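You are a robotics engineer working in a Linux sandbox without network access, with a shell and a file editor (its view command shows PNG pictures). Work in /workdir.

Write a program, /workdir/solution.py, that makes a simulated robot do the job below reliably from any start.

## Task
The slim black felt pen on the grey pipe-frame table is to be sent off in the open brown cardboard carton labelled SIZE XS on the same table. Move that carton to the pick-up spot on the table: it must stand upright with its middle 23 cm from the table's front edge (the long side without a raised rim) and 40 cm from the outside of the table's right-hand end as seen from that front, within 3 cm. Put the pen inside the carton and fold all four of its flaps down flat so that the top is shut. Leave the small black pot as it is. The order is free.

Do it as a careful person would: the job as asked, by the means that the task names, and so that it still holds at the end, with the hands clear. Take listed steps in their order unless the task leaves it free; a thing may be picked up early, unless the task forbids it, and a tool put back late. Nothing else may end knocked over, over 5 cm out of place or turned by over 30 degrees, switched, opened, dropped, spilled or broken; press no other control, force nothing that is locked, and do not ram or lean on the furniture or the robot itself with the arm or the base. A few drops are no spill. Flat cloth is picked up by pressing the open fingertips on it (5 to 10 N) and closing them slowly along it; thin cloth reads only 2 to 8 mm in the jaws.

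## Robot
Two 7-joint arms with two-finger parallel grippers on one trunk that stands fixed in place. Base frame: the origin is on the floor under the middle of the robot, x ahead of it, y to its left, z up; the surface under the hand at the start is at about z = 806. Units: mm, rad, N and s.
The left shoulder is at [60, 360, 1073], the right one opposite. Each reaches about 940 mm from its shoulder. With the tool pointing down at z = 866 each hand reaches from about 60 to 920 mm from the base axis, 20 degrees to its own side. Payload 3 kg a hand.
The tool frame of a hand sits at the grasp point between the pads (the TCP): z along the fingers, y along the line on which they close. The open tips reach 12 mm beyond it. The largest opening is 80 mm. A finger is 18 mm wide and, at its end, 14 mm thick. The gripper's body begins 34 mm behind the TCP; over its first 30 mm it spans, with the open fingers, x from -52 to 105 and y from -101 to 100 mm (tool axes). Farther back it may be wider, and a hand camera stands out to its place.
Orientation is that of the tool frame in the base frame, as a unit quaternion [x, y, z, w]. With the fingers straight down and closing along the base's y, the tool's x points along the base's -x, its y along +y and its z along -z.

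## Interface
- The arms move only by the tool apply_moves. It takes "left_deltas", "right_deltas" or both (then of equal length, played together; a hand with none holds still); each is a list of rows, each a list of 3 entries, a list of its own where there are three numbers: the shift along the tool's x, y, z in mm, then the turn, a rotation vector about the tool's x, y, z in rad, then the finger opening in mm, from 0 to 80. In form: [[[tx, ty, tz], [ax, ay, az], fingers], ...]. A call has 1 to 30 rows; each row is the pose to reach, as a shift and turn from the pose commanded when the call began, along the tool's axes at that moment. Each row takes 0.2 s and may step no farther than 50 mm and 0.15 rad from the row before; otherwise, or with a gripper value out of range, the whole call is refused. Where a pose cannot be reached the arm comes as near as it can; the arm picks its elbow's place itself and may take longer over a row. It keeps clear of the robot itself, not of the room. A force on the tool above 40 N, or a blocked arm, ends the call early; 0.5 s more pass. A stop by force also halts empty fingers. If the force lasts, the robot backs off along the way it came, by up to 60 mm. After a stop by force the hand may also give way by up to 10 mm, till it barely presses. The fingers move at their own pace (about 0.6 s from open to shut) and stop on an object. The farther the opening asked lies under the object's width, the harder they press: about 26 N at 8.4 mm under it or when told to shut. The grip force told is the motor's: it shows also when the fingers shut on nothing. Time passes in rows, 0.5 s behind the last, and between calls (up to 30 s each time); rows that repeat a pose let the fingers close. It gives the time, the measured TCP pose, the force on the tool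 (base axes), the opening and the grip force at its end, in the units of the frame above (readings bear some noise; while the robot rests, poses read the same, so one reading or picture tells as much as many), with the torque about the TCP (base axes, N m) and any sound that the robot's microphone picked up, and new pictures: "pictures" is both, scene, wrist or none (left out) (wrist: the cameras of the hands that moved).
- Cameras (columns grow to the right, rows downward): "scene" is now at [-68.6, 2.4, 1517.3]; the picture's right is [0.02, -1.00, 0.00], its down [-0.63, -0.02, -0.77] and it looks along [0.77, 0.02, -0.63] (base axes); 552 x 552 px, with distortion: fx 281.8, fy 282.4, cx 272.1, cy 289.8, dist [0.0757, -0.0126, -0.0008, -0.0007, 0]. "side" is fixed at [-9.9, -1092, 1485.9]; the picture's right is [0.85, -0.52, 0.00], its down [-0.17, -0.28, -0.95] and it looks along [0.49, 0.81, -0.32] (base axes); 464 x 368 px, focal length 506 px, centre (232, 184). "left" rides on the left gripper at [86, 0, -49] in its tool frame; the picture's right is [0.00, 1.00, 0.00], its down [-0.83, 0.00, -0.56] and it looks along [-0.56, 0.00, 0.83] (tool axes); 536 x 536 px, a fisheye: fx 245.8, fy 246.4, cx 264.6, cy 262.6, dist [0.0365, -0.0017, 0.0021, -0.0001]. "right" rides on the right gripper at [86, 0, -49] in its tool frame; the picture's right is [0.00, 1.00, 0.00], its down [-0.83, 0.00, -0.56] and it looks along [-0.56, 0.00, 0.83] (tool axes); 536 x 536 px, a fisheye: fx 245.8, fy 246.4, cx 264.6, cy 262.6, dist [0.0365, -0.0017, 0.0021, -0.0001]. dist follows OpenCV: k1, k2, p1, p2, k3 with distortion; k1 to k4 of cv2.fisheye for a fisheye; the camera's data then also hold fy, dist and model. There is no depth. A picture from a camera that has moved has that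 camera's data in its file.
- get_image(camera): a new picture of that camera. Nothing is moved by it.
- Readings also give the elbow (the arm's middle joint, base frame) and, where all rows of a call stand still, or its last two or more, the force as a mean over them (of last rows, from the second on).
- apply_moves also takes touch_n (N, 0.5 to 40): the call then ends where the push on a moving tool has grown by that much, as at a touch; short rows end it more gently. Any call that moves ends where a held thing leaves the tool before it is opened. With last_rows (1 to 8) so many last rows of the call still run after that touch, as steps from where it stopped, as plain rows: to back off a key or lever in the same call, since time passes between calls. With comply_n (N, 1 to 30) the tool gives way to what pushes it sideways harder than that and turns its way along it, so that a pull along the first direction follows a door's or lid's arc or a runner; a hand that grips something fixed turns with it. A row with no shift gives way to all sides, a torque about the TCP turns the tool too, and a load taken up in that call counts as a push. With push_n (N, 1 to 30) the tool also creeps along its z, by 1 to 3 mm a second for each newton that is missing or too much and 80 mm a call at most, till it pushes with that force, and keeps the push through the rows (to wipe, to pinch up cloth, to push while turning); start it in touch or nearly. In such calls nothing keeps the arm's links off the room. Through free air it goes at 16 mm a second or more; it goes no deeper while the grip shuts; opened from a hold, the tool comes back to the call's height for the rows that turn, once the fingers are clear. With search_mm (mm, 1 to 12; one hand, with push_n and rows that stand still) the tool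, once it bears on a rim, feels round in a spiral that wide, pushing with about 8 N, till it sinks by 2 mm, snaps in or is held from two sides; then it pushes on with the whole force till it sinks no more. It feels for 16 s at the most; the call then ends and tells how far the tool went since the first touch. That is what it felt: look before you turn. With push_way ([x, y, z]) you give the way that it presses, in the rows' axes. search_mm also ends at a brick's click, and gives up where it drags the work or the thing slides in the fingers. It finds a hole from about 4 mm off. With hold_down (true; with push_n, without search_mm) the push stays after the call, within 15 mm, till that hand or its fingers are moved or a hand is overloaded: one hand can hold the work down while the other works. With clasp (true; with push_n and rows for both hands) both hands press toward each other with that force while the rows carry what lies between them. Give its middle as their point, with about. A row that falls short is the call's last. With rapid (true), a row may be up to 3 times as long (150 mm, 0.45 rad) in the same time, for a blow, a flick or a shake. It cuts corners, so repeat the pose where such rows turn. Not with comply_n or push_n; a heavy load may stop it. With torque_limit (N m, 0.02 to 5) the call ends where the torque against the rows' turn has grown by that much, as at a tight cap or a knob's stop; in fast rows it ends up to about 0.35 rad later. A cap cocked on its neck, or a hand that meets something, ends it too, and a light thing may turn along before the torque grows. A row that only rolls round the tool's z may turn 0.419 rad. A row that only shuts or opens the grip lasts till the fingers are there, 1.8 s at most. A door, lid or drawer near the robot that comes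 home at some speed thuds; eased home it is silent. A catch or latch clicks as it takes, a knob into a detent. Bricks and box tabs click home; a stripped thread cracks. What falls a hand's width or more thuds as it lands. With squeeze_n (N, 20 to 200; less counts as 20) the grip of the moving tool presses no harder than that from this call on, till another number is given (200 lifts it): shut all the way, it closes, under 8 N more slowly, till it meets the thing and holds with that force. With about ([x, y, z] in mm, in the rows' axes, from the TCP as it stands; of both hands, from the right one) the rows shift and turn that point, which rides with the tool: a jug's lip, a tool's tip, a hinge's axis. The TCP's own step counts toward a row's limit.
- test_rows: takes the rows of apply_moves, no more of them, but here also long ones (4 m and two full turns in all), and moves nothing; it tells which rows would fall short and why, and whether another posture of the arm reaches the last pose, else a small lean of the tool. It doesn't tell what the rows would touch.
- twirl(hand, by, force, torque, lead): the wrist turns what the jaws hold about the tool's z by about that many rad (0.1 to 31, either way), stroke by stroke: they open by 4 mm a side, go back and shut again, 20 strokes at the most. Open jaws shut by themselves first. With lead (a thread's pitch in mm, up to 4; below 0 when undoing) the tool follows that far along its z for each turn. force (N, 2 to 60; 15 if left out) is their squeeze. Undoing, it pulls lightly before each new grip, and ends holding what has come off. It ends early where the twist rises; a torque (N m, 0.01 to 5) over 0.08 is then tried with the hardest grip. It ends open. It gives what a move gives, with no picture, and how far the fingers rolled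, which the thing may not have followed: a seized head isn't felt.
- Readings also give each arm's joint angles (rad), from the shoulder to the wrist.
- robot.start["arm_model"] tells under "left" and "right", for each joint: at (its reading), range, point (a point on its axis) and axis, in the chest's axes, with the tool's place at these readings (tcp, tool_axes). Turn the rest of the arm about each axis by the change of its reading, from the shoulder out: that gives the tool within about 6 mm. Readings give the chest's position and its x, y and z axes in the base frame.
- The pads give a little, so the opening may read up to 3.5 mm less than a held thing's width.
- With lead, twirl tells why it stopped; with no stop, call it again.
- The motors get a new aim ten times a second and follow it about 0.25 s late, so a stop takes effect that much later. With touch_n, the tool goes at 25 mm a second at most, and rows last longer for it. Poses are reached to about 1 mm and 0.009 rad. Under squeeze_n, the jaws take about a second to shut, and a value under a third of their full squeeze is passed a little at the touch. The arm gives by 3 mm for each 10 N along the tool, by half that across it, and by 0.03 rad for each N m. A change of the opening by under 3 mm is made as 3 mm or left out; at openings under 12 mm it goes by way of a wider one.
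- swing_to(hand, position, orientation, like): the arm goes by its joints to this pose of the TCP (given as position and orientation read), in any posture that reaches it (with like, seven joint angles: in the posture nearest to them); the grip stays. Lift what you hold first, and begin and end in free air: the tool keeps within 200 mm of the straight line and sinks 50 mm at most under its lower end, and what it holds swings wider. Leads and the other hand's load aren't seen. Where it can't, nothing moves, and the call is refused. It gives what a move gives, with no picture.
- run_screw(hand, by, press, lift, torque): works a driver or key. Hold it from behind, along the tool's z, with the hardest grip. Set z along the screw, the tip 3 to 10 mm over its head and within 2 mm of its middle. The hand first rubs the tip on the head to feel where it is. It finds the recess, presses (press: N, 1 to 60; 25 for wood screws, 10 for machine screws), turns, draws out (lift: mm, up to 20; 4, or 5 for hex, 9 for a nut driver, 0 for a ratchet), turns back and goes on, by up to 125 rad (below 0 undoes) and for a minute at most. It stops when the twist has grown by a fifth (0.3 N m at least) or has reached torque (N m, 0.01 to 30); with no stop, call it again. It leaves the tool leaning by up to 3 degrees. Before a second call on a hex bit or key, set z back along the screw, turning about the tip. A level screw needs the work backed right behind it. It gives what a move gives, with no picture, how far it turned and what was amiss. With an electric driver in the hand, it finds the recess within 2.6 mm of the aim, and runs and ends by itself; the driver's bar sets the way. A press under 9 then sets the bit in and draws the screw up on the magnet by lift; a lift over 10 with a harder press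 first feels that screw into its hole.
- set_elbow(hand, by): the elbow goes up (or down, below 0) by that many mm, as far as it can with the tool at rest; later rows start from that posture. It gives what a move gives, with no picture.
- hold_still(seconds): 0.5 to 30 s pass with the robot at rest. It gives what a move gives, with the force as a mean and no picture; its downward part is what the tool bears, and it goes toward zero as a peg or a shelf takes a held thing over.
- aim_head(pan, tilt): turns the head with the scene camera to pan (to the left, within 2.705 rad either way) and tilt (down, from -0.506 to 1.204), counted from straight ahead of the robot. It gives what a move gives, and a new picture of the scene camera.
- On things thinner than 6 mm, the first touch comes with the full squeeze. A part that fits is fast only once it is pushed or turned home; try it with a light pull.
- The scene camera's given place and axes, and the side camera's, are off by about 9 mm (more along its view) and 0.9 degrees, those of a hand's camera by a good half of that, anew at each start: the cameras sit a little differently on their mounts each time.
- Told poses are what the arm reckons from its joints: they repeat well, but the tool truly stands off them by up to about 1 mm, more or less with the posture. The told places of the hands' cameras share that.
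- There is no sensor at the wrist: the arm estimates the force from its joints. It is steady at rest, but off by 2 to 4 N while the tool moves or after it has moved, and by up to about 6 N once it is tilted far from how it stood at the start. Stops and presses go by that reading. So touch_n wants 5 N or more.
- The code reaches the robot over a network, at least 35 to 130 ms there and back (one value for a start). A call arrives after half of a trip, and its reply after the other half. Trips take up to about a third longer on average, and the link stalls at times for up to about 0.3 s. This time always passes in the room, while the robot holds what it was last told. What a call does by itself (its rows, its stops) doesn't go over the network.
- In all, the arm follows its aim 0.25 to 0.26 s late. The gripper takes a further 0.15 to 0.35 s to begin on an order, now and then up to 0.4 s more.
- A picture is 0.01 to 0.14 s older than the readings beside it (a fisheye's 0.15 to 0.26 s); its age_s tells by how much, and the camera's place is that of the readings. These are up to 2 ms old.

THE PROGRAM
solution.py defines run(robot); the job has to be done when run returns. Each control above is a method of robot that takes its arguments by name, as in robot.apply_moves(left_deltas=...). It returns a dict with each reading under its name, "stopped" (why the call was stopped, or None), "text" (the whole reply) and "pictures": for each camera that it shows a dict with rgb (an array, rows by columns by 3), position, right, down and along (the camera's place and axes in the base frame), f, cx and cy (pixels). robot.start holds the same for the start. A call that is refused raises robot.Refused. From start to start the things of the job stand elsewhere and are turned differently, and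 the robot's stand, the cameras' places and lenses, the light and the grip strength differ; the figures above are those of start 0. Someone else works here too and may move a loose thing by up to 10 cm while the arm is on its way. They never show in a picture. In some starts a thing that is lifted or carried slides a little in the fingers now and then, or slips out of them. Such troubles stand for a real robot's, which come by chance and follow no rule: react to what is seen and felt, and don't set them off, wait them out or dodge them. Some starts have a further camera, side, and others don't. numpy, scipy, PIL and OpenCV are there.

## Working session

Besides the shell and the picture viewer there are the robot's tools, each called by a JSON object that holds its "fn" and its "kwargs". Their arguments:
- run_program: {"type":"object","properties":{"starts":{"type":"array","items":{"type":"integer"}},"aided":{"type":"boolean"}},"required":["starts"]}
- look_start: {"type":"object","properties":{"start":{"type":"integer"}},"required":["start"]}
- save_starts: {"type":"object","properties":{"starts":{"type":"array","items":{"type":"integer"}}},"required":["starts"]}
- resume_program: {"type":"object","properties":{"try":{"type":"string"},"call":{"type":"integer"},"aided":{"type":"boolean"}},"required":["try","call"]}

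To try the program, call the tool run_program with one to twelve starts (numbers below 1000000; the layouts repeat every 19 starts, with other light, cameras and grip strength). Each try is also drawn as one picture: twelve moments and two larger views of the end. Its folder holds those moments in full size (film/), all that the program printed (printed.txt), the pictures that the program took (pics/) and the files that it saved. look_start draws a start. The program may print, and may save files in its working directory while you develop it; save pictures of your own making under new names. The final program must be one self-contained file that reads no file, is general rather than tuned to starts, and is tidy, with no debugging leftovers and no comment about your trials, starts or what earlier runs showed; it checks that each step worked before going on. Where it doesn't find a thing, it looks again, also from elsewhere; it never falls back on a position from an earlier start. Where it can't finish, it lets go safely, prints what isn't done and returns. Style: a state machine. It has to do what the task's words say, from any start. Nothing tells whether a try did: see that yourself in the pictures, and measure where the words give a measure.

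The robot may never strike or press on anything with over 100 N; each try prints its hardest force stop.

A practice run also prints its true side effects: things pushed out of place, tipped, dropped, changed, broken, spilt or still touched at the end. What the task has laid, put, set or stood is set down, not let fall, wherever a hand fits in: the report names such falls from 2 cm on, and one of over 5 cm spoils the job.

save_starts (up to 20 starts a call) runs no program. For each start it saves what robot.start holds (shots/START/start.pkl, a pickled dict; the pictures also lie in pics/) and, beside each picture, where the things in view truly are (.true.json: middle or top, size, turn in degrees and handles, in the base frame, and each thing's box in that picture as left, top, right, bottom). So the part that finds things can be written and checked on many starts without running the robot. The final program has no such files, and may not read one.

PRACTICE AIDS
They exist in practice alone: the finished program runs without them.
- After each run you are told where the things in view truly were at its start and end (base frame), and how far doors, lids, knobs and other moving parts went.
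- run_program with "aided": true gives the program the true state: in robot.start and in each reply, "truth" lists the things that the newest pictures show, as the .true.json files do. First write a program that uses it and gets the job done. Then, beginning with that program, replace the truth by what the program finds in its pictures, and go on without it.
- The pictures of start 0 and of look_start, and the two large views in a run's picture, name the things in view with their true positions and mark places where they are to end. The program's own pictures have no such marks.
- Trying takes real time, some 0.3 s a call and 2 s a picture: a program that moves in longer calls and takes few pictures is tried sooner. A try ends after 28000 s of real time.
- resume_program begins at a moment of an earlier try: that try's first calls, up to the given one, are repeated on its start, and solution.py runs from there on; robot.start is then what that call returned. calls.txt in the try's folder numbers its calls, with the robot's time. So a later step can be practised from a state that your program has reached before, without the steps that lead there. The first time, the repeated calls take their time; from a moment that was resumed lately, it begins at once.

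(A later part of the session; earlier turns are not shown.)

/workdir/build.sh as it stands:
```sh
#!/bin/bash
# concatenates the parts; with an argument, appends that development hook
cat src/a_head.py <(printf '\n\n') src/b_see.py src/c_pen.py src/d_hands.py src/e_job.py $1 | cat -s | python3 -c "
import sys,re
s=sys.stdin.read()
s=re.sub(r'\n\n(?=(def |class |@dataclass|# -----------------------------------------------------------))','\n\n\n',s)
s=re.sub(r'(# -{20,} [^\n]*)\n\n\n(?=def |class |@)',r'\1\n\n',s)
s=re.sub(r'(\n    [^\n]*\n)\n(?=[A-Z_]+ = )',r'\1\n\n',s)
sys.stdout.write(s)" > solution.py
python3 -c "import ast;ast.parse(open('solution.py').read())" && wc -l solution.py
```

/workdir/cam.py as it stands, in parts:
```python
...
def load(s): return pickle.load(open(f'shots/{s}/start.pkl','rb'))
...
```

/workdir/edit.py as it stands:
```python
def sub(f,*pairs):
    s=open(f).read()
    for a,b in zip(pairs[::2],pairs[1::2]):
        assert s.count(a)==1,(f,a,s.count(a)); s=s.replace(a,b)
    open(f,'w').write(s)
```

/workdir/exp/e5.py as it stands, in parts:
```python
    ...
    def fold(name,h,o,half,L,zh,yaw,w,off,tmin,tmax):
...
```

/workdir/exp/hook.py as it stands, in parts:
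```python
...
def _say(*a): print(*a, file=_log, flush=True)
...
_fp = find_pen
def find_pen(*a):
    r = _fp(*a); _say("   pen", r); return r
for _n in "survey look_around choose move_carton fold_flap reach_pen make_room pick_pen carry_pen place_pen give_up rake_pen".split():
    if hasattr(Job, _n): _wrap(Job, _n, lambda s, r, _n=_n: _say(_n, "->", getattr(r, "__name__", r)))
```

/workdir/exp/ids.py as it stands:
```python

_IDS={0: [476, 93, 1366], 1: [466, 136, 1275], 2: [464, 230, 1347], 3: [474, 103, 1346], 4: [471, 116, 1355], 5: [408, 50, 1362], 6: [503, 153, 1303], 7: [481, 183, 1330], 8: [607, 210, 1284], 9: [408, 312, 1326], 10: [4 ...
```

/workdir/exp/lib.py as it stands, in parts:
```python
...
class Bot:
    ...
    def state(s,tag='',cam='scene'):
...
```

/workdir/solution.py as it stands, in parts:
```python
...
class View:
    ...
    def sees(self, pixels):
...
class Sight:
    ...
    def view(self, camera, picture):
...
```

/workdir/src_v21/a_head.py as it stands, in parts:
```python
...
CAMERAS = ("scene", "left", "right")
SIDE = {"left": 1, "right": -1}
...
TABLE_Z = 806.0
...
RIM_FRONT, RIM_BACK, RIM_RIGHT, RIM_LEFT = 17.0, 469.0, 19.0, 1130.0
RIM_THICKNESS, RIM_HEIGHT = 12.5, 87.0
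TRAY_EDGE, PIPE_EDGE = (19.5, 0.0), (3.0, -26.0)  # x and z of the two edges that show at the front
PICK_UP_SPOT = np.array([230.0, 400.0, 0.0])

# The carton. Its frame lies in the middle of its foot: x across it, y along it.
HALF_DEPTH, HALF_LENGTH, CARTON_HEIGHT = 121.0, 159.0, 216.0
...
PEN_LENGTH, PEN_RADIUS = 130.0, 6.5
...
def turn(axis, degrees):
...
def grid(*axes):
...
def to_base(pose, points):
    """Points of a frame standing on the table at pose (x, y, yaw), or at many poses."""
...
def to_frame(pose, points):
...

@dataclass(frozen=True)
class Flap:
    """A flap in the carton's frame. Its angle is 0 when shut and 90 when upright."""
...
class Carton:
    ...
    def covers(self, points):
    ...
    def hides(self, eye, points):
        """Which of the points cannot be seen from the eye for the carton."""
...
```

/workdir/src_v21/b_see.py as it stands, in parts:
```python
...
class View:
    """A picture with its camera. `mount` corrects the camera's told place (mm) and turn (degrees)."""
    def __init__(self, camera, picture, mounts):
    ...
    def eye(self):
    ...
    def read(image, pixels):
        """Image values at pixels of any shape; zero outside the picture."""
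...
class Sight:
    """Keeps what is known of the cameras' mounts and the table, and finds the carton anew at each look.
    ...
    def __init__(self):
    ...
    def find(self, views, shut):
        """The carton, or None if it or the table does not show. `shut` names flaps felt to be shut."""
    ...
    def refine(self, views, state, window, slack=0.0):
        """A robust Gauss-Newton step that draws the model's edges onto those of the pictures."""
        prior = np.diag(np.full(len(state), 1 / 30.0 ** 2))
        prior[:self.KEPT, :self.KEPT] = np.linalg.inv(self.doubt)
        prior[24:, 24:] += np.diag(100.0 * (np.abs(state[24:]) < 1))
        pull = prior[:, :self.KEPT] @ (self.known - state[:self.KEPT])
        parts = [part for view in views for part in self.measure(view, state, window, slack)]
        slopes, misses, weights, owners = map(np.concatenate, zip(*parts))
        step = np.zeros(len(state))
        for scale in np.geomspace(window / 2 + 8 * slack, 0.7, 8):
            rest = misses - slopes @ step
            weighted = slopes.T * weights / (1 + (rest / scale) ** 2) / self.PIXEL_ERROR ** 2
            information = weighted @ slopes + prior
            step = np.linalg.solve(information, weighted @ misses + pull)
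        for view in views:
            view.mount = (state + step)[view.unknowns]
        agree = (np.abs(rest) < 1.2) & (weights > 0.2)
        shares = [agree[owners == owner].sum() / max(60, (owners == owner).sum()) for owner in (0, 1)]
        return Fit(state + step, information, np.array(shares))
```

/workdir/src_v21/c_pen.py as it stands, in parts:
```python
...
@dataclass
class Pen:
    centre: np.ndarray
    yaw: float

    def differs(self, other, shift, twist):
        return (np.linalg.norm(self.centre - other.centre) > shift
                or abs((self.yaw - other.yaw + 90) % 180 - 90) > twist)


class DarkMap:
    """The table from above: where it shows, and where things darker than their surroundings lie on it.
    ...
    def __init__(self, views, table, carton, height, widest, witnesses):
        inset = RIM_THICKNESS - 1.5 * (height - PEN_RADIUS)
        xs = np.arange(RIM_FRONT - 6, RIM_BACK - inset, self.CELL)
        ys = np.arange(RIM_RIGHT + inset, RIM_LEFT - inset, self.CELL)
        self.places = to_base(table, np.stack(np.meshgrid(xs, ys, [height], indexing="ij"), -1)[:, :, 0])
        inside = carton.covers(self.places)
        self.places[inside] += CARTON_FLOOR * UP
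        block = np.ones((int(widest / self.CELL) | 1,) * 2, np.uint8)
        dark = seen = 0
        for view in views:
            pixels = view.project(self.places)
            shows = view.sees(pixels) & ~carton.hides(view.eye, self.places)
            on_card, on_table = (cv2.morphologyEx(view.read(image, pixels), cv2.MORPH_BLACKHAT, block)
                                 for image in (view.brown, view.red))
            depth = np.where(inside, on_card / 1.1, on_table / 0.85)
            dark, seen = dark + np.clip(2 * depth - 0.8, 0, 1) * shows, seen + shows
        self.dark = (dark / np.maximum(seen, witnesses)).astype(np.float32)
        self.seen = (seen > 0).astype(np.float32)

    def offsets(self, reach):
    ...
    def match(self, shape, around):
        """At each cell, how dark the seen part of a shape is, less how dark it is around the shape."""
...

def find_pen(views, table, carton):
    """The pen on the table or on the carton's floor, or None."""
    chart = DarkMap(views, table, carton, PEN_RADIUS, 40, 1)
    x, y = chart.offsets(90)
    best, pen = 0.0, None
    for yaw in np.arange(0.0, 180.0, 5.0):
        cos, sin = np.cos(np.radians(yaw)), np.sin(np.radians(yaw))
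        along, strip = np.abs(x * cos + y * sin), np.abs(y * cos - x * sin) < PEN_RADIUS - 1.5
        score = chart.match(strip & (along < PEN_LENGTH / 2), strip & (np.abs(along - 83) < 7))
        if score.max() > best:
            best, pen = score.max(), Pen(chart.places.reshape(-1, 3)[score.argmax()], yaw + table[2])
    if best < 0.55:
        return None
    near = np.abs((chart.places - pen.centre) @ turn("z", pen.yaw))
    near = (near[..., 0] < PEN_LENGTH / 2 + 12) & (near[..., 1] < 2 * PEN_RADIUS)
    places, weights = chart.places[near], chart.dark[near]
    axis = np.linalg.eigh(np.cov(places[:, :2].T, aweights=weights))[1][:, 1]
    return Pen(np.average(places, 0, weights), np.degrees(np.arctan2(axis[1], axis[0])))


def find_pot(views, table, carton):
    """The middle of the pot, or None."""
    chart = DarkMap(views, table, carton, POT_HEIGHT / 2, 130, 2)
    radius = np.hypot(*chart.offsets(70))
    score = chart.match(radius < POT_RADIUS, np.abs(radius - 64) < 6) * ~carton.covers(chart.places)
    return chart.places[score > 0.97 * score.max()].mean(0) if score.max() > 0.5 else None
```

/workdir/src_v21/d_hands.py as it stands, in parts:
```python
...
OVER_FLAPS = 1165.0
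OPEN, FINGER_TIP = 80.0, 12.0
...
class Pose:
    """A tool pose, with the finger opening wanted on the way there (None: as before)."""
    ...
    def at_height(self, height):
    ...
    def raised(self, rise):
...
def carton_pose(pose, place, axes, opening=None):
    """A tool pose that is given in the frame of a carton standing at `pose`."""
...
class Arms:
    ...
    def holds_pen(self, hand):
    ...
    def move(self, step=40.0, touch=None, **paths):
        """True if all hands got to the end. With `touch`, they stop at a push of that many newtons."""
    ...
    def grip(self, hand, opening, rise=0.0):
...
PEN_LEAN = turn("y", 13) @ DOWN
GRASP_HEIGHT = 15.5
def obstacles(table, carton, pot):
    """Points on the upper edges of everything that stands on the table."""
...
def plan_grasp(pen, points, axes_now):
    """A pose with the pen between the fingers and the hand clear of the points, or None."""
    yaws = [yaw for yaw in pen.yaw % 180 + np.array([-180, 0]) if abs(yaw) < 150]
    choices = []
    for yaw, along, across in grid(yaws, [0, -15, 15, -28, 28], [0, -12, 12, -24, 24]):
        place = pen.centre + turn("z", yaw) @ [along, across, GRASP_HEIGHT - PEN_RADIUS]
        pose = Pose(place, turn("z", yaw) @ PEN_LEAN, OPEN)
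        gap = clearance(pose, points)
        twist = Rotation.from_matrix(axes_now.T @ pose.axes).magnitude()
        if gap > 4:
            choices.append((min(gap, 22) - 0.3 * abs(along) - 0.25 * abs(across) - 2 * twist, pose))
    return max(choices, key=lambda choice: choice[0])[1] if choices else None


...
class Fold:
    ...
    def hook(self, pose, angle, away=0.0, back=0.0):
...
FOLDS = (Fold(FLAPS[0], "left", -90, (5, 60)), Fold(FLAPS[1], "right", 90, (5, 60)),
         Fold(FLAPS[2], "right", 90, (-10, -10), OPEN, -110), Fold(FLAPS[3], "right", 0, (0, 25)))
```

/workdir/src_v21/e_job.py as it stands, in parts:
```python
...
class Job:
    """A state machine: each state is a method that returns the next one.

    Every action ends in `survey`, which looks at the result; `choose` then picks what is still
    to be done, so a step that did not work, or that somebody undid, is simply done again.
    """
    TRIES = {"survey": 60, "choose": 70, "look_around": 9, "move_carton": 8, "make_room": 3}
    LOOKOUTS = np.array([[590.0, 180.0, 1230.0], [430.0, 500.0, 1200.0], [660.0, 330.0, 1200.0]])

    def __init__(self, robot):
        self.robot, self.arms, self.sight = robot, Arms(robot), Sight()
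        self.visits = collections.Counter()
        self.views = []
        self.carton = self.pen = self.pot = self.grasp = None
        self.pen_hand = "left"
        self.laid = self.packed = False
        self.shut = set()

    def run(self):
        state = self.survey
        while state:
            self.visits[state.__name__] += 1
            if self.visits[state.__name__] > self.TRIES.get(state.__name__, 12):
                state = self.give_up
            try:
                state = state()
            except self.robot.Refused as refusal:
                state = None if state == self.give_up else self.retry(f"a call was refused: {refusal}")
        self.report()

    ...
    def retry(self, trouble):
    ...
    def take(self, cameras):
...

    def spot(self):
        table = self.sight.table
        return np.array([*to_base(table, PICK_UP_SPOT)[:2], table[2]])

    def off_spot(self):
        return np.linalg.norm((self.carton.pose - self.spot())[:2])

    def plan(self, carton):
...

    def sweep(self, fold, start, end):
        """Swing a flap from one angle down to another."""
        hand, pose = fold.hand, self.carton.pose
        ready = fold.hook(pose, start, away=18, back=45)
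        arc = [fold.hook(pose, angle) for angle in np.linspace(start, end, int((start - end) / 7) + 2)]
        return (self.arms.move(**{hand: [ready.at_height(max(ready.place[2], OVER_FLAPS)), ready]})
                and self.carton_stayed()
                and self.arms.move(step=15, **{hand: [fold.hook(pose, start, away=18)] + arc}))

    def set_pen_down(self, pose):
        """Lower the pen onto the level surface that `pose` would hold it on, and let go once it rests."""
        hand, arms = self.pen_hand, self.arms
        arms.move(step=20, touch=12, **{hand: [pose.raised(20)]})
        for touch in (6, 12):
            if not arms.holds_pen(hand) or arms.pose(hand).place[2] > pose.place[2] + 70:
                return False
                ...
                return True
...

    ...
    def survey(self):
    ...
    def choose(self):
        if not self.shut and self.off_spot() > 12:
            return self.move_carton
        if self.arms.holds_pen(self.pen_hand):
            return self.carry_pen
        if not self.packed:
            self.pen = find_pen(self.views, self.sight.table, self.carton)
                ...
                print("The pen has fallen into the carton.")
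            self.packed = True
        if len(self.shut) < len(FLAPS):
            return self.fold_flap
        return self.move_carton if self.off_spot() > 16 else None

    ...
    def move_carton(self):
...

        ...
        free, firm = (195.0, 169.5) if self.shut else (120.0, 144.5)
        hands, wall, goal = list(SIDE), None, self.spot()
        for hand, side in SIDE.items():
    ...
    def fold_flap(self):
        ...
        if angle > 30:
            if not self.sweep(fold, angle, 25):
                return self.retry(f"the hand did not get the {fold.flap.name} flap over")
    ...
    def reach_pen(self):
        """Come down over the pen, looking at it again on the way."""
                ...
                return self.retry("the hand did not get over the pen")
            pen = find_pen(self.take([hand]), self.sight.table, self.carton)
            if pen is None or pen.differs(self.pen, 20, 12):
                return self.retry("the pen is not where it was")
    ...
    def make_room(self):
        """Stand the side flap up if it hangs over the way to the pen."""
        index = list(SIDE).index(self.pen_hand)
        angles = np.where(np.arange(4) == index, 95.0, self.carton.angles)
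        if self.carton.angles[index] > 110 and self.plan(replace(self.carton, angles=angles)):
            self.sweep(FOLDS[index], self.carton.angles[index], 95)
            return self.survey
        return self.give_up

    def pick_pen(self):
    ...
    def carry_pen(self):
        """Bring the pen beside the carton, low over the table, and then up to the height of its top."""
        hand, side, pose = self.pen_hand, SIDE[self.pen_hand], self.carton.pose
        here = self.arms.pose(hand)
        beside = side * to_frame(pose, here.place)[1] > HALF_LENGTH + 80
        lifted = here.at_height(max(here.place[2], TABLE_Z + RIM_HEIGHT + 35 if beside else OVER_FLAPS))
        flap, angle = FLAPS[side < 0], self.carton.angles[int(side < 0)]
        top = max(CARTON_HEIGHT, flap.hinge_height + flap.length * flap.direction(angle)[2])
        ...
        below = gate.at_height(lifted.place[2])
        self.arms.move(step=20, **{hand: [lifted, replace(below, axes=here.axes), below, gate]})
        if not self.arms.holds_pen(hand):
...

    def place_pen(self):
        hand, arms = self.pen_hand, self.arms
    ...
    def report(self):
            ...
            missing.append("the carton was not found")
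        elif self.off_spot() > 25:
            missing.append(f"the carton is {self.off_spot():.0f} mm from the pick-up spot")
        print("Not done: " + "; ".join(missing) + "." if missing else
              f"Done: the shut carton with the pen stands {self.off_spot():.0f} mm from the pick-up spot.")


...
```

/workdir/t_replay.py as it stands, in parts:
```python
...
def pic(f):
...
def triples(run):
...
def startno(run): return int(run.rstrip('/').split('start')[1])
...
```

```bash
cd /workdir; cat > /tmp/e1.py <<'EOF'
from edit import sub
sub('src/a_head.py',
"PICK_UP_SPOT = np.array([230.0, 400.0, 0.0])\n",
"PICK_UP_SPOT = np.array([230.0, 400.0, 0.0])\nWAITING_SPOT = np.array([180.0, 210.0, 0.0])  # for the carton, while the pen is taken from next to it\n")
sub('src/c_pen.py',
"        xs = np.arange(RIM_FRONT - 6, RIM_BACK - inset, self.CELL)\n",
"        xs = np.arange(TRAY_EDGE[0] - widest, RIM_BACK - inset, self.CELL)  # the floor shows wide, unlike a thing\n",
"        block = np.ones(",
"        on_tray = xs[:, None] > TRAY_EDGE[0] + 5\n        block = np.ones(",
"            shows = view.sees(pixels) & ~carton.hides(view.eye, self.places)\n",
"            shows = on_tray & view.sees(pixels) & ~carton.hides(view.eye, self.places)\n",
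'''def find_pen(views, table, carton):
    """The pen on the table or on the carton's floor, or None."""
''','''def find_pen(views, table, carton, near=None):
    """The pen on the table or on the carton's floor, or None. With `near`, only close to that place."""
''',
'''    best, pen = 0.0, None
''','''    wanted = near is None or np.linalg.norm(chart.places - near, axis=-1) < 30
    best, pen = 0.0, None
''',
"strip & (np.abs(along - 83) < 7))\n","strip & (np.abs(along - 83) < 7)) * wanted\n",
'''    near = np.abs((chart.places - pen.centre) @ turn("z", pen.yaw))
    near = (near[..., 0] < PEN_LENGTH / 2 + 12) & (near[..., 1] < 2 * PEN_RADIUS)
    places, weights = chart.places[near], chart.dark[near]
''','''    off = np.abs((chart.places - pen.centre) @ turn("z", pen.yaw))
    on_pen = (off[..., 0] < PEN_LENGTH / 2 + 12) & (off[..., 1] < 2 * PEN_RADIUS)
    places, weights = chart.places[on_pen], chart.dark[on_pen]
''')
sub('src/d_hands.py',"[0, -12, 12, -24, 24]","[0, -12, 12, -22, 22, -29, 29]")
sub('src/e_job.py',
'''{"survey": 60, "choose": 70, "look_around": 9, "move_carton": 8, "make_room": 3}''',
'''{"survey": 80, "choose": 90, "look_around": 9, "make_room": 6}''',
"self.TRIES.get(state.__name__, 12)","self.TRIES.get(state.__name__, 16)",
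'''        self.pen_hand = "left"
''','''        self.pen_hand, self.goal = "left", PICK_UP_SPOT
''',
'''    def spot(self):
        table = self.sight.table
        return np.array([*to_base(table, PICK_UP_SPOT)[:2], table[2]])

    def off_spot(self):
        return np.linalg.norm((self.carton.pose - self.spot())[:2])
''','''    def carton_at(self, spot):
        """The carton as it would stand on a spot of the table."""
        table = self.sight.table
        return replace(self.carton, pose=np.array([*to_base(table, spot)[:2], table[2]]))

    def distance_to(self, spot):
        return np.linalg.norm((self.carton.pose - self.carton_at(spot).pose)[:2])
''',
'''    def sweep(self, fold, start, end):
        """Swing a flap from one angle down to another."""
        hand, pose = fold.hand, self.carton.pose
        ready = fold.hook(pose, start, away=18, back=45)
        arc = [fold.hook(pose, angle) for angle in np.linspace(start, end, int((start - end) / 7) + 2)]
''','''    def sweep(self, fold, start):
        """Swing a flap from that angle until it is nearly shut."""
        hand, pose = fold.hand, self.carton.pose
        ready = fold.hook(pose, start, away=18, back=45)
        arc = [fold.hook(pose, angle) for angle in np.linspace(start, 25, int((start - 25) / 7) + 2)]
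''',
"self.sweep(fold, angle, 25)","self.sweep(fold, angle)",
'''    def set_pen_down(self, pose):''','''    def lifted(self):
        """The hand with the pen, raised over all that is in its way: beside the carton, only the rim."""
        here = self.arms.pose(self.pen_hand)
        beside = SIDE[self.pen_hand] * to_frame(self.carton.pose, here.place)[1] > HALF_LENGTH + 80
        return here.at_height(max(here.place[2], TABLE_Z + RIM_HEIGHT + 35 if beside else OVER_FLAPS))

    def set_pen_down(self, pose):''',
"if not self.shut and self.off_spot() > 12:","if not self.shut and self.distance_to(self.goal) > 12:",
'''        if self.arms.holds_pen(self.pen_hand):
            return self.carry_pen
''','''        if self.arms.holds_pen(self.pen_hand):
            return self.carry_pen
''',
'''            self.packed = True
''','''            self.packed, self.goal = True, PICK_UP_SPOT
            return self.choose
''',
"return self.move_carton if self.off_spot() > 16 else None","return self.move_carton if self.distance_to(PICK_UP_SPOT) > 16 else None",
"list(SIDE), None, self.spot()","list(SIDE), None, self.carton_at(self.goal).pose",
"pen = find_pen(self.take([hand]), self.sight.table, self.carton)\n            if pen is None or",
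"pen = find_pen(self.take([hand]), self.sight.table, self.carton, near=self.pen.centre)\n            if pen is None or",
'''        """Stand the side flap up if it hangs over the way to the pen."""
        index = list(SIDE).index(self.pen_hand)
        angles = np.where(np.arange(4) == index, 95.0, self.carton.angles)
        if self.carton.angles[index] > 110 and self.plan(replace(self.carton, angles=angles)):
            self.sweep(FOLDS[index], self.carton.angles[index], 95)
            return self.survey
        return self.give_up
''','''        """Have the carton wait at the side if it stands in the way to the pen."""
        if self.plan(self.carton_at(WAITING_SPOT)) is None:
            return self.retry("there is no room for the hand at the pen")
        self.goal = WAITING_SPOT
        return self.move_carton
''',
'''        hand, side, pose = self.pen_hand, SIDE[self.pen_hand], self.carton.pose
        here = self.arms.pose(hand)
        beside = side * to_frame(pose, here.place)[1] > HALF_LENGTH + 80
        lifted = here.at_height(max(here.place[2], TABLE_Z + RIM_HEIGHT + 35 if beside else OVER_FLAPS))
''','''        if self.goal is WAITING_SPOT:
            return self.lay_pen_clear
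        hand, side, pose, lifted = self.pen_hand, SIDE[self.pen_hand], self.carton.pose, self.lifted()
''',
"replace(below, axes=here.axes)","replace(below, axes=lifted.axes)",
'''    def place_pen(self):''','''    def lay_pen_clear(self):
        """Lay the pen on the clearest part of the table, so that the carton can come back."""
        table, lifted = self.sight.table, self.lifted()
        points = obstacles(table, self.carton_at(PICK_UP_SPOT), self.pot)
        places = to_base(table, grid(np.arange(175, 301, 25), np.arange(150, 1001, 25), [GRASP_HEIGHT]))
        rest = Pose(max(places, key=lambda place: np.hypot(*(points - place).T[:2]).min()), lifted.axes)
        if not (self.arms.move(step=20, **{self.pen_hand: [lifted, rest.at_height(lifted.place[2])]})
                and self.set_pen_down(rest)):
            return self.retry("the pen was not laid clear of the carton")
        self.goal = PICK_UP_SPOT
        return self.survey

    def place_pen(self):''',
'''        elif self.off_spot() > 25:
            missing.append(f"the carton is {self.off_spot():.0f} mm from the pick-up spot")
        print("Not done: " + "; ".join(missing) + "." if missing else
              f"Done: the shut carton with the pen stands {self.off_spot():.0f} mm from the pick-up spot.")
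''','''        elif (off := self.distance_to(PICK_UP_SPOT)) > 25:
            missing.append(f"the carton is {off:.0f} mm from the pick-up spot")
        print("Not done: " + "; ".join(missing) + "." if missing else
              f"Done: the shut carton with the pen stands {off:.0f} mm from the pick-up spot.")
''')
sub('exp/hook.py','def find_pen(*a):\n    r = _fp(*a)','def find_pen(*a, **k):\n    r = _fp(*a, **k)','rake_pen','lay_pen_clear')
EOF
PYTHONPATH=. python3 /tmp/e1.py && ./build.sh && grep -n "off_spot\|self.spot" solution.py; head -30 t_see.py; cat mk_pen.py; python3 --version
```

```text
1036 solution.py
import sys,time,pickle,glob,os
exec(open('src/a_head.py').read()+open('src/b_see.py').read()+open('src/c_pen.py').read())
import cam
from PIL import Image
np.set_printoptions(precision=1,suppress=True,linewidth=200)
cam.GOAL.update({7:(630,-100),11:(580,-50)})
def draw(views,S,c,name,z=1.2):
    out=[]
    st=np.concatenate([S.known,c.pose,c.angles])
    for v in views:
        im=cv2.resize(np.array(v.picture['rgb']),None,fx=z,fy=z,interpolation=cv2.INTER_CUBIC)
        for k,(px,n,pl) in enumerate(S.edges(v,st)):
            sh=v.sees(px)&~c.hides(v.eye,pl)
            for p in px[sh]: cv2.circle(im,(int(round((p[0]+.5)*z-.5)),int(round((p[1]+.5)*z-.5))),1,(255,0,0) if k==0 else (0,255,0),-1)
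        out.append(im[:int(536*z),:int(536*z)])
    im=np.hstack(out)
    if name: Image.fromarray(im).save(name)
    return im
def report(tag,S,c,T,g,dt):
    if c is None: print(tag,'NONE',np.round(S.shares,2)); return
    t=T['packing carton']; a=np.array([T[f.name+' flap']['now'] for f in FLAPS])
    goal=to_base(S.table,PICK_UP_SPOT)[:2]
    e=c.pose-[t['centre'][0],t['centre'][1],t['yaw']+90]
    print(f'{tag:>14}','carton',e,'goal',goal-g,round(S.table[2],1),'flaps',c.angles-a,'shares %.2f %.2f'%tuple(S.shares),'%.1fs'%dt)
    return np.r_[e,goal-g]
if __name__=='__main__':
    E=[]
    for s in map(int,sys.argv[1:]):
        d=cam.load(s); S=Sight(); t0=time.time()
        views=[S.view(k,d['pictures'][k]) for k in CAMERAS]
exec(open('t_replay.py').read().split("if __name__=='__main__':\n    for run")[0])
import re
from multiprocessing import Pool
def one(run):
    """sets of pictures with fitted state, and whether the pen lies in the carton"""
    trs=triples(run); S=Sight(); out=[]; used={f for t in trs for f in t.values()}
    items=sorted([(int(os.path.basename(t['scene'])[:3]),t) for t in trs]+[(int(os.path.basename(f)[:3]),{'left':f}) for f in glob.glob(run+'/pics/*_left.png') if f not in used and '/000_' not in f],key=lambda x:x[0])
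    log=[l for l in open(run+'/log.txt') if not l.startswith('   t=')]
    nlook=sum(l.startswith('   look') for l in log[:max([i for i,l in enumerate(log) if l.startswith('place_pen -> survey')],default=len(log))])
    if run.endswith('014_start2'): nlook=len(trs)-10
    k=0; c=None
    for j,(n,t) in enumerate(items):
        if len(t)==3:
            if k>nlook and not run.endswith('014_start2'): break
            cc=S.find([S.view(q,pic(t[q])) for q in CAMERAS],()); k+=1
            if cc is None: continue
            c=cc; inside=k>nlook
        else: inside=k==nlook and j+1<len(items) and len(items[j+1][1])==3 and not run.endswith(('014_start2','014_start4'))
        out.append(dict(run=run,n=n,files=t,known=S.known.copy(),pose=c.pose,angles=c.angles,inside=inside))
    return out
runs=[r for r in sorted(glob.glob('runs/01[2-4]_*')) if r!='runs/012_start43']
cv2.setNumThreads(1)
with Pool(2) as p: R=sum(p.map(one,runs,1),[])
pickle.dump(R,open('pen.pkl','wb')); print(len(R),sum(r['inside'] for r in R))
Python 3.13.15
```

```bash
cd /workdir; export OMP_NUM_THREADS=1 OPENBLAS_NUM_THREADS=1; nproc; cat > mk_pen2.py <<'EOF'
exec(open('t_replay.py').read().split("if __name__=='__main__':\n    for run")[0])
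from multiprocessing import Pool
def one(run):
    trs=triples(run); S=Sight(); out=[]; used={f for t in trs for f in t.values()}
    singles=[(int(os.path.basename(f)[:3]),{'left':f}) for f in glob.glob(run+'/pics/*_left.png') if f not in used and '/000_' not in f]
    items=sorted([(int(os.path.basename(t['scene'])[:3]),t) for t in trs]+singles,key=lambda x:x[0])
    last=max(n for n,_ in singles); c=None; k=0
    for n,t in items:
        if n>last or k>9: break
        if len(t)==3:
            cc=S.find([S.view(q,pic(t[q])) for q in CAMERAS],()); k+=1
            if cc is None: continue
            c=cc
        out.append(dict(run=run,n=n,files=t,known=S.known.copy(),pose=c.pose,angles=c.angles))
    return out
cv2.setNumThreads(1)
with Pool(2) as p: R=sum(p.map(one,sorted(glob.glob('runs/020_*')),1),[])
pickle.dump(R,open('pen2.pkl','wb')); print(len(R))
EOF
time python3 mk_pen2.py
cat > t_pen2.py <<'EOF'
exec(open('t_replay.py').read().split("if __name__=='__main__':\n    for run")[0])
from multiprocessing import Pool
import types
old={}; exec(open('src_v21/a_head.py').read()+open('src_v21/b_see.py').read()+open('src_v21/c_pen.py').read().replace('@dataclass\nclass Pen:','class Pen:\n    def __init__(s,c,y): s.centre,s.yaw=c,y'),old:=dict(globals()))
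R=pickle.load(open('pen.pkl','rb'))+pickle.load(open('pen2.pkl','rb'))
def one(r):
    views=[View(k,pic(f),r['known']) for k,f in r['files'].items()]; c=Carton(r['pose'],r['angles']); t=r['known'][18:21]
    a,b=old['find_pen'](views,t,c),find_pen(views,t,c)
    pa,pb=(old['find_pot'](views,t,c),find_pot(views,t,c)) if len(views)==3 else (None,None)
    f=lambda p:None if p is None else np.r_[p.centre[:2],p.yaw%180]
    return f(a),f(b),pa,pb
cv2.setNumThreads(1)
with Pool(2) as p: S=p.map(one,R,4)
d=[]
for r,(a,b,pa,pb) in zip(R,S):
    if (a is None)!=(b is None) or (a is not None and np.abs(a-b)[:2].max()>1.5): print('pen',r['run'],r['n'],list(r['files']),a,b)
    if (pa is None)!=(pb is None) or (pa is not None and np.abs(pa-pb).max()>4): print('pot',r['run'],r['n'],pa,pb)
print(len(R),sum(s[1] is not None for s in S))
pots={}
for r,s in zip(R,S):
    if s[3] is not None: pots.setdefault(startno(r['run'])%19,[]).append(to_frame(r['known'][18:21],s[3])[:2])
for k in sorted(pots): print(k,np.median(pots[k],0),np.ptp(pots[k],axis=0),len(pots[k]))
EOF
time python3 t_pen2.py
```

```text
1
104
pen runs/013_start43 8 ['scene', 'left', 'right'] [ 800.4 -402.9   88.6] [429.4 535.3  41.3]
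pen runs/013_start43 27 ['left'] [421.1 526.3  39.5] [427.6 531.3  40.1]
pen runs/013_start43 30 ['left'] [418.6 524.8  39.6] [428.  532.2  40.2]
pen runs/013_start49 2 ['scene', 'left', 'right'] [407.9 442.3  27.8] [416.2 446.7  28. ]
pen runs/013_start49 7 ['scene', 'left', 'right'] [405.8 442.2  27.4] [419.  448.9  27.7]
pen runs/013_start49 20 ['scene', 'left', 'right'] [411.6 442.9  28. ] [419.7 447.1  28.2]
pen runs/013_start49 26 ['left'] [415.5 443.   28.1] [423.  446.9  28.3]
pen runs/013_start49 28 ['left'] [416.  443.7  28. ] [423.4 447.5  28. ]
pen runs/013_start54 2 ['scene', 'left', 'right'] [468.6 374.2  22. ] [476.7 377.4  22.2]
pen runs/013_start54 7 ['scene', 'left', 'right'] [470.9 373.8  22. ] [479.9 377.4  22.1]
pen runs/013_start54 20 ['scene', 'left', 'right'] [470.6 373.3  22.4] [478.8 376.5  22.8]
pen runs/013_start54 26 ['left'] [470.8 375.7  22.1] [479.4 379.1  22.3]
pen runs/013_start54 28 ['left'] [473.2 377.   22.1] [480.7 380.1  22.2]
pot runs/013_start55 7 None [780.  611.9 829. ]
pen runs/013_start57 7 ['scene', 'left', 'right'] [849.5 103.5  94.3] [849.9 101.5  94.3]
pen runs/014_start11 3 ['scene', 'left', 'right'] [412.2 435.8  27.8] [420.  439.9  27.9]
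pen runs/014_start11 9 ['left'] [416.1 437.1  28.1] [423.  440.8  28. ]
pen runs/014_start11 12 ['left'] [418.1 439.   28.1] [424.5 442.4  28.1]
pen runs/020_start62 21 ['scene', 'left', 'right'] [422.8 531.6  40. ] [424.5 532.9  40.4]
pen runs/020_start62 27 ['left'] [366.9 549.8  88.8] [427.2 529.3  40.2]
pen runs/020_start62 37 ['left'] [367.  549.2  88.8] [427.6 529.4  40.2]
pen runs/020_start62 41 ['scene', 'left', 'right'] [422.8 531.4  40. ] [424.4 532.6  40.3]
pen runs/020_start62 47 ['left'] [367.  548.8  88.7] [427.6 529.   40.1]
pen runs/020_start62 51 ['scene', 'left', 'right'] [423.  531.6  39.9] [424.7 532.9  40.3]
pen runs/020_start62 57 ['left'] [366.9 546.1  88.9] [427.2 529.1  40.2]
pen runs/020_start62 67 ['left'] [366.8 547.8  88.9] [427.1 529.4  40.2]
pen runs/020_start62 77 ['left'] [366.7 549.2  88.7] [427.2 528.9  40.2]
pen runs/020_start62 87 ['left'] [366.5 545.8  89. ] [427.1 529.3  40.2]
pen runs/020_start62 91 ['scene', 'left', 'right'] [422.7 531.3  40. ] [424.3 532.5  40.3]
pen runs/020_start68 2 ['scene', 'left', 'right'] [413.  441.6  28.1] [420.4 445.5  28.2]
pen runs/020_start68 7 ['scene', 'left', 'right'] [407.3 438.   28. ] [415.7 441.6  29.9]
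pen runs/020_start68 20 ['scene', 'left', 'right'] [413.7 442.3  28.1] [420.9 446.   28.3]
pen runs/020_start68 26 ['left'] [415.4 442.2  28. ] [422.2 445.9  27.9]
pen runs/020_start68 28 ['left'] [416.4 443.   28.1] [423.7 446.9  28.1]
316 309
0 [365.9 980. ] [ 3.8 31.7] 8
1 [ 430.6 1014.7] [6.5 8.2] 11
2 [ 410.5 1021.4] [ 5.9 79.9] 19
3 [ 290.4 1022.9] [ 1.7 43.6] 8
4 [ 322.6 1023.8] [4.1 3. ] 12
5 [368.3 973.1] [6.4 3.3] 15
6 [ 330.7 1023.8] [9.7 3.4] 16
7 [ 321.9 1024.4] [ 3.3 43. ] 7
8 [ 311.9 1023.2] [7.1 4.2] 12
9 [ 357.9 1079.8] [32.4 23.4] 9
10 [ 369.6 1067.5] [16.3  8.4] 8
11 [ 364.2 1074.5] [10.4 63.8] 12
12 [ 317.1 1023.5] [1.7 0.6] 4
13 [ 366.6 1069.7] [26.7 14.4] 4
14 [367.1 981.2] [7.4 2.8] 6
15 [ 414.8 1019.6] [ 8.3 34.1] 7
16 [ 363.9 1066.4] [8.1 0.3] 4
17 [ 414.2 1021.4] [16.9 92.1] 4
18 [ 326.5 1022.6] [2.9 2.2] 4
real	1m8.105s
user	2m4.393s
sys	0m4.875s

real	3m13.548s
user	6m15.496s
sys	0m4.793s
```

```bash
cd /workdir; export OMP_NUM_THREADS=1 OPENBLAS_NUM_THREADS=1; cat > t_pen3.py <<'EOF'
exec(open('t_replay.py').read().split("if __name__=='__main__':\n    for run")[0])
from multiprocessing import Pool
R=[r for r in pickle.load(open('pen.pkl','rb'))+pickle.load(open('pen2.pkl','rb')) if len(r['files'])==3]
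def one(r):
    views=[View(k,pic(f),r['known']) for k,f in r['files'].items()]; c=Carton(r['pose'],r['angles']); t=r['known'][18:21]
    chart = DarkMap(views, t, c, PEN_RADIUS, 40, 1); x, y = chart.offsets(90); sc=[]
    for yaw in np.arange(0.0, 180.0, 5.0):
        cos, sin = np.cos(np.radians(yaw)), np.sin(np.radians(yaw))
        along, strip = np.abs(x * cos + y * sin), np.abs(y * cos - x * sin) < PEN_RADIUS - 1.5
        sc.append(chart.match(strip & (along < PEN_LENGTH / 2), strip & (np.abs(along - 83) < 7)))
    sc=np.max(sc,0); P=chart.places.reshape(-1,3); a=P[sc.argmax()]
    far=np.linalg.norm(chart.places-a,axis=-1)>90; b=P[(sc*far).argmax()]
    park=views[1].eye[2]>1300
    return sc.max(),(sc*far).max(),to_frame(t,a)[:2],to_frame(t,b)[:2],park
cv2.setNumThreads(1)
with Pool(2) as p: S=p.map(one,R,4)
np.set_printoptions(precision=2)
I=[i for i,s in enumerate(S) if s[4]]
print(len(I),'best pct',np.percentile([S[i][0] for i in I],[0,5,25,50]),'second',np.percentile([S[i][1] for i in I],[50,75,95,100]))
for i in sorted(I,key=lambda i:S[i][0]-S[i][1])[:14]: print(R[i]['run'],R[i]['n'],np.round(S[i][:2],2),S[i][2].round(),S[i][3].round())
EOF
time python3 t_pen3.py
```

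```text
126 best pct [0.53 0.85 0.92 0.95] second [0.43 0.46 0.57 0.65]
runs/014_start6 49 [0.53 0.45] [272. 378.] [ 362. 1084.]
runs/012_start44 32 [0.75 0.47] [233. 946.] [ 353. 1036.]
runs/020_start63 79 [0.87 0.58] [246. 756.] [ 352. 1030.]
runs/012_start38 49 [0.77 0.46] [234. 432.] [ 394. 1002.]
runs/014_start4 20 [0.85 0.53] [240. 896.] [ 344. 1038.]
runs/020_start63 33 [0.76 0.42] [216. 938.] [ 350. 1044.]
runs/014_start6 2 [0.99 0.65] [169. 970.] [446.  60.]
runs/012_start40 2 [0.82 0.46] [270. 837.] [ 437. 1047.]
runs/014_start4 2 [0.88 0.52] [240. 896.] [ 339. 1042.]
runs/012_start45 2 [0.94 0.57] [133. 850.] [ 358. 1078.]
runs/020_start64 2 [0.95 0.58] [134. 852.] [ 342. 1042.]
runs/012_start44 20 [0.84 0.47] [170. 967.] [ 351. 1048.]
runs/012_start42 2 [0.88 0.5 ] [242. 898.] [ 342. 1036.]
runs/020_start63 2 [0.97 0.59] [169. 970.] [452.  71.]
real	0m58.588s
user	1m49.590s
sys	0m4.838s
```

```bash
cd /workdir; export OMP_NUM_THREADS=1 OPENBLAS_NUM_THREADS=1; cat > /tmp/e2.py <<'EOF'
from edit import sub
sub('src/c_pen.py',
'''    wanted = near is None or np.linalg.norm(chart.places - near, axis=-1) < 30
''','''    weight = np.where(carton.covers(chart.places), 1.2, 1.0)  # in the carton it shows less well
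    if near is not None:
        weight *= np.linalg.norm(chart.places - near, axis=-1) < 30
''',"* wanted\n","* weight\n","if best < 0.55:","if best < 0.66:")
EOF
PYTHONPATH=. python3 /tmp/e2.py; cat > t_pen4.py <<'EOF'
src=open('t_replay.py').read().split("if __name__=='__main__':\n    for run")[0]; exec(src)
exec(open('src/c_pen.py').read().replace("    if best < 0.66:","    find_pen.best=best\n    if best < 0.66:"))
from multiprocessing import Pool
R=[r for r in pickle.load(open('pen.pkl','rb'))+pickle.load(open('pen2.pkl','rb')) if len(r['files'])==1]
def one(r):
    views=[View(k,pic(f),r['known']) for k,f in r['files'].items()]; c=Carton(r['pose'],r['angles']); t=r['known'][18:21]
    p=find_pen(views,t,c); return find_pen.best, None if p is None else to_frame(t,p.centre)[:2].round(), views[0].eye[2]
cv2.setNumThreads(1)
with Pool(2) as p: S=p.map(one,R,4)
for i in np.argsort([s[0] for s in S])[:14]: print(R[i]['run'],R[i]['n'],S[i])
EOF
python3 t_pen4.py
```

```text
runs/014_start2 28 (np.float64(0.507507044240969), None, np.float64(929.0259052052937))
runs/013_start47 28 (np.float64(0.905441332012882), array([233., 889.]), np.float64(935.7484346165793))
runs/020_start66 28 (np.float64(0.9163519880240988), array([239., 888.]), np.float64(920.8718711762825))
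runs/020_start66 26 (np.float64(0.9546555665593163), array([241., 886.]), np.float64(1006.9867147615666))
runs/020_start59 28 (np.float64(0.9569062507558533), array([272., 843.]), np.float64(937.6119062070735))
runs/014_start11 9 (np.float64(0.9605862763428603), array([ 77., 898.]), np.float64(1023.9562257382261))
runs/013_start47 26 (np.float64(0.9623074426920063), array([235., 886.]), np.float64(1022.050924129479))
runs/014_start11 12 (np.float64(0.9656877152180422), array([ 78., 899.]), np.float64(939.2596175568826))
runs/020_start65 28 (np.float64(0.9681870680588942), array([114., 849.]), np.float64(929.5578211649719))
runs/020_start60 29 (np.float64(0.9686721395630347), array([144., 786.]), np.float64(926.9562007152168))
runs/013_start52 28 (np.float64(0.9725303403792843), array([176., 963.]), np.float64(933.9864517319152))
runs/013_start52 56 (np.float64(0.9749020620492789), array([214., 892.]), np.float64(932.7749592963545))
runs/013_start51 28 (np.float64(0.9761026705228365), array([177., 977.]), np.float64(934.7274931325495))
runs/013_start55 28 (np.float64(0.976574171299471), array([271., 869.]), np.float64(936.1918207958078))
```

```bash
cd /workdir; cat > exp/stage.py <<'EOF'

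# development: staged situations
def _stage(job):
    here = np.array(job.robot.start["left_position"])
    s = min(_IDS, key=lambda k: np.linalg.norm(here - _IDS[k]))
    _say("stage", s)
    put = {12: (240, 585, 0), 0: (200, 630, 20), 4: (240, 705, -8), 17: (250, 660, 5), 9: None, 16: None}
    if put.get(s):
        job.survey(); job.pen = find_pen(job.views, job.sight.table, job.carton)
        while job.reach_pen() != job.pick_pen:
            job.survey(); job.pen = find_pen(job.views, job.sight.table, job.carton)
        job.pick_pen()
        to = Pose(to_base(job.sight.table, [*put[s][:2], GRASP_HEIGHT]), turn("z", put[s][2]) @ PEN_LEAN)
        job.arms.move(step=20, left=[job.arms.pose("left").raised(110), to.raised(110)])
        job.set_pen_down(to)
    if s in (9, 16):
        def place_pen():
            del job.place_pen
            gate = job.arms.pose("left")
            over = carton_pose(job.carton.pose, [12, {9: 230, 16: 285}[s], 0], PEN_LEAN).at_height(gate.place[2])
            job.arms.move(step=20, left=[over])
            job.arms.grip("left", OPEN)
            return job.survey
        job.place_pen = place_pen
def run(robot):
    job = Job(robot); _stage(job); job.run()
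EOF
./build.sh "exp/hook.py exp/ids.py exp/stage.py"
```

```text
1088 solution.py
```

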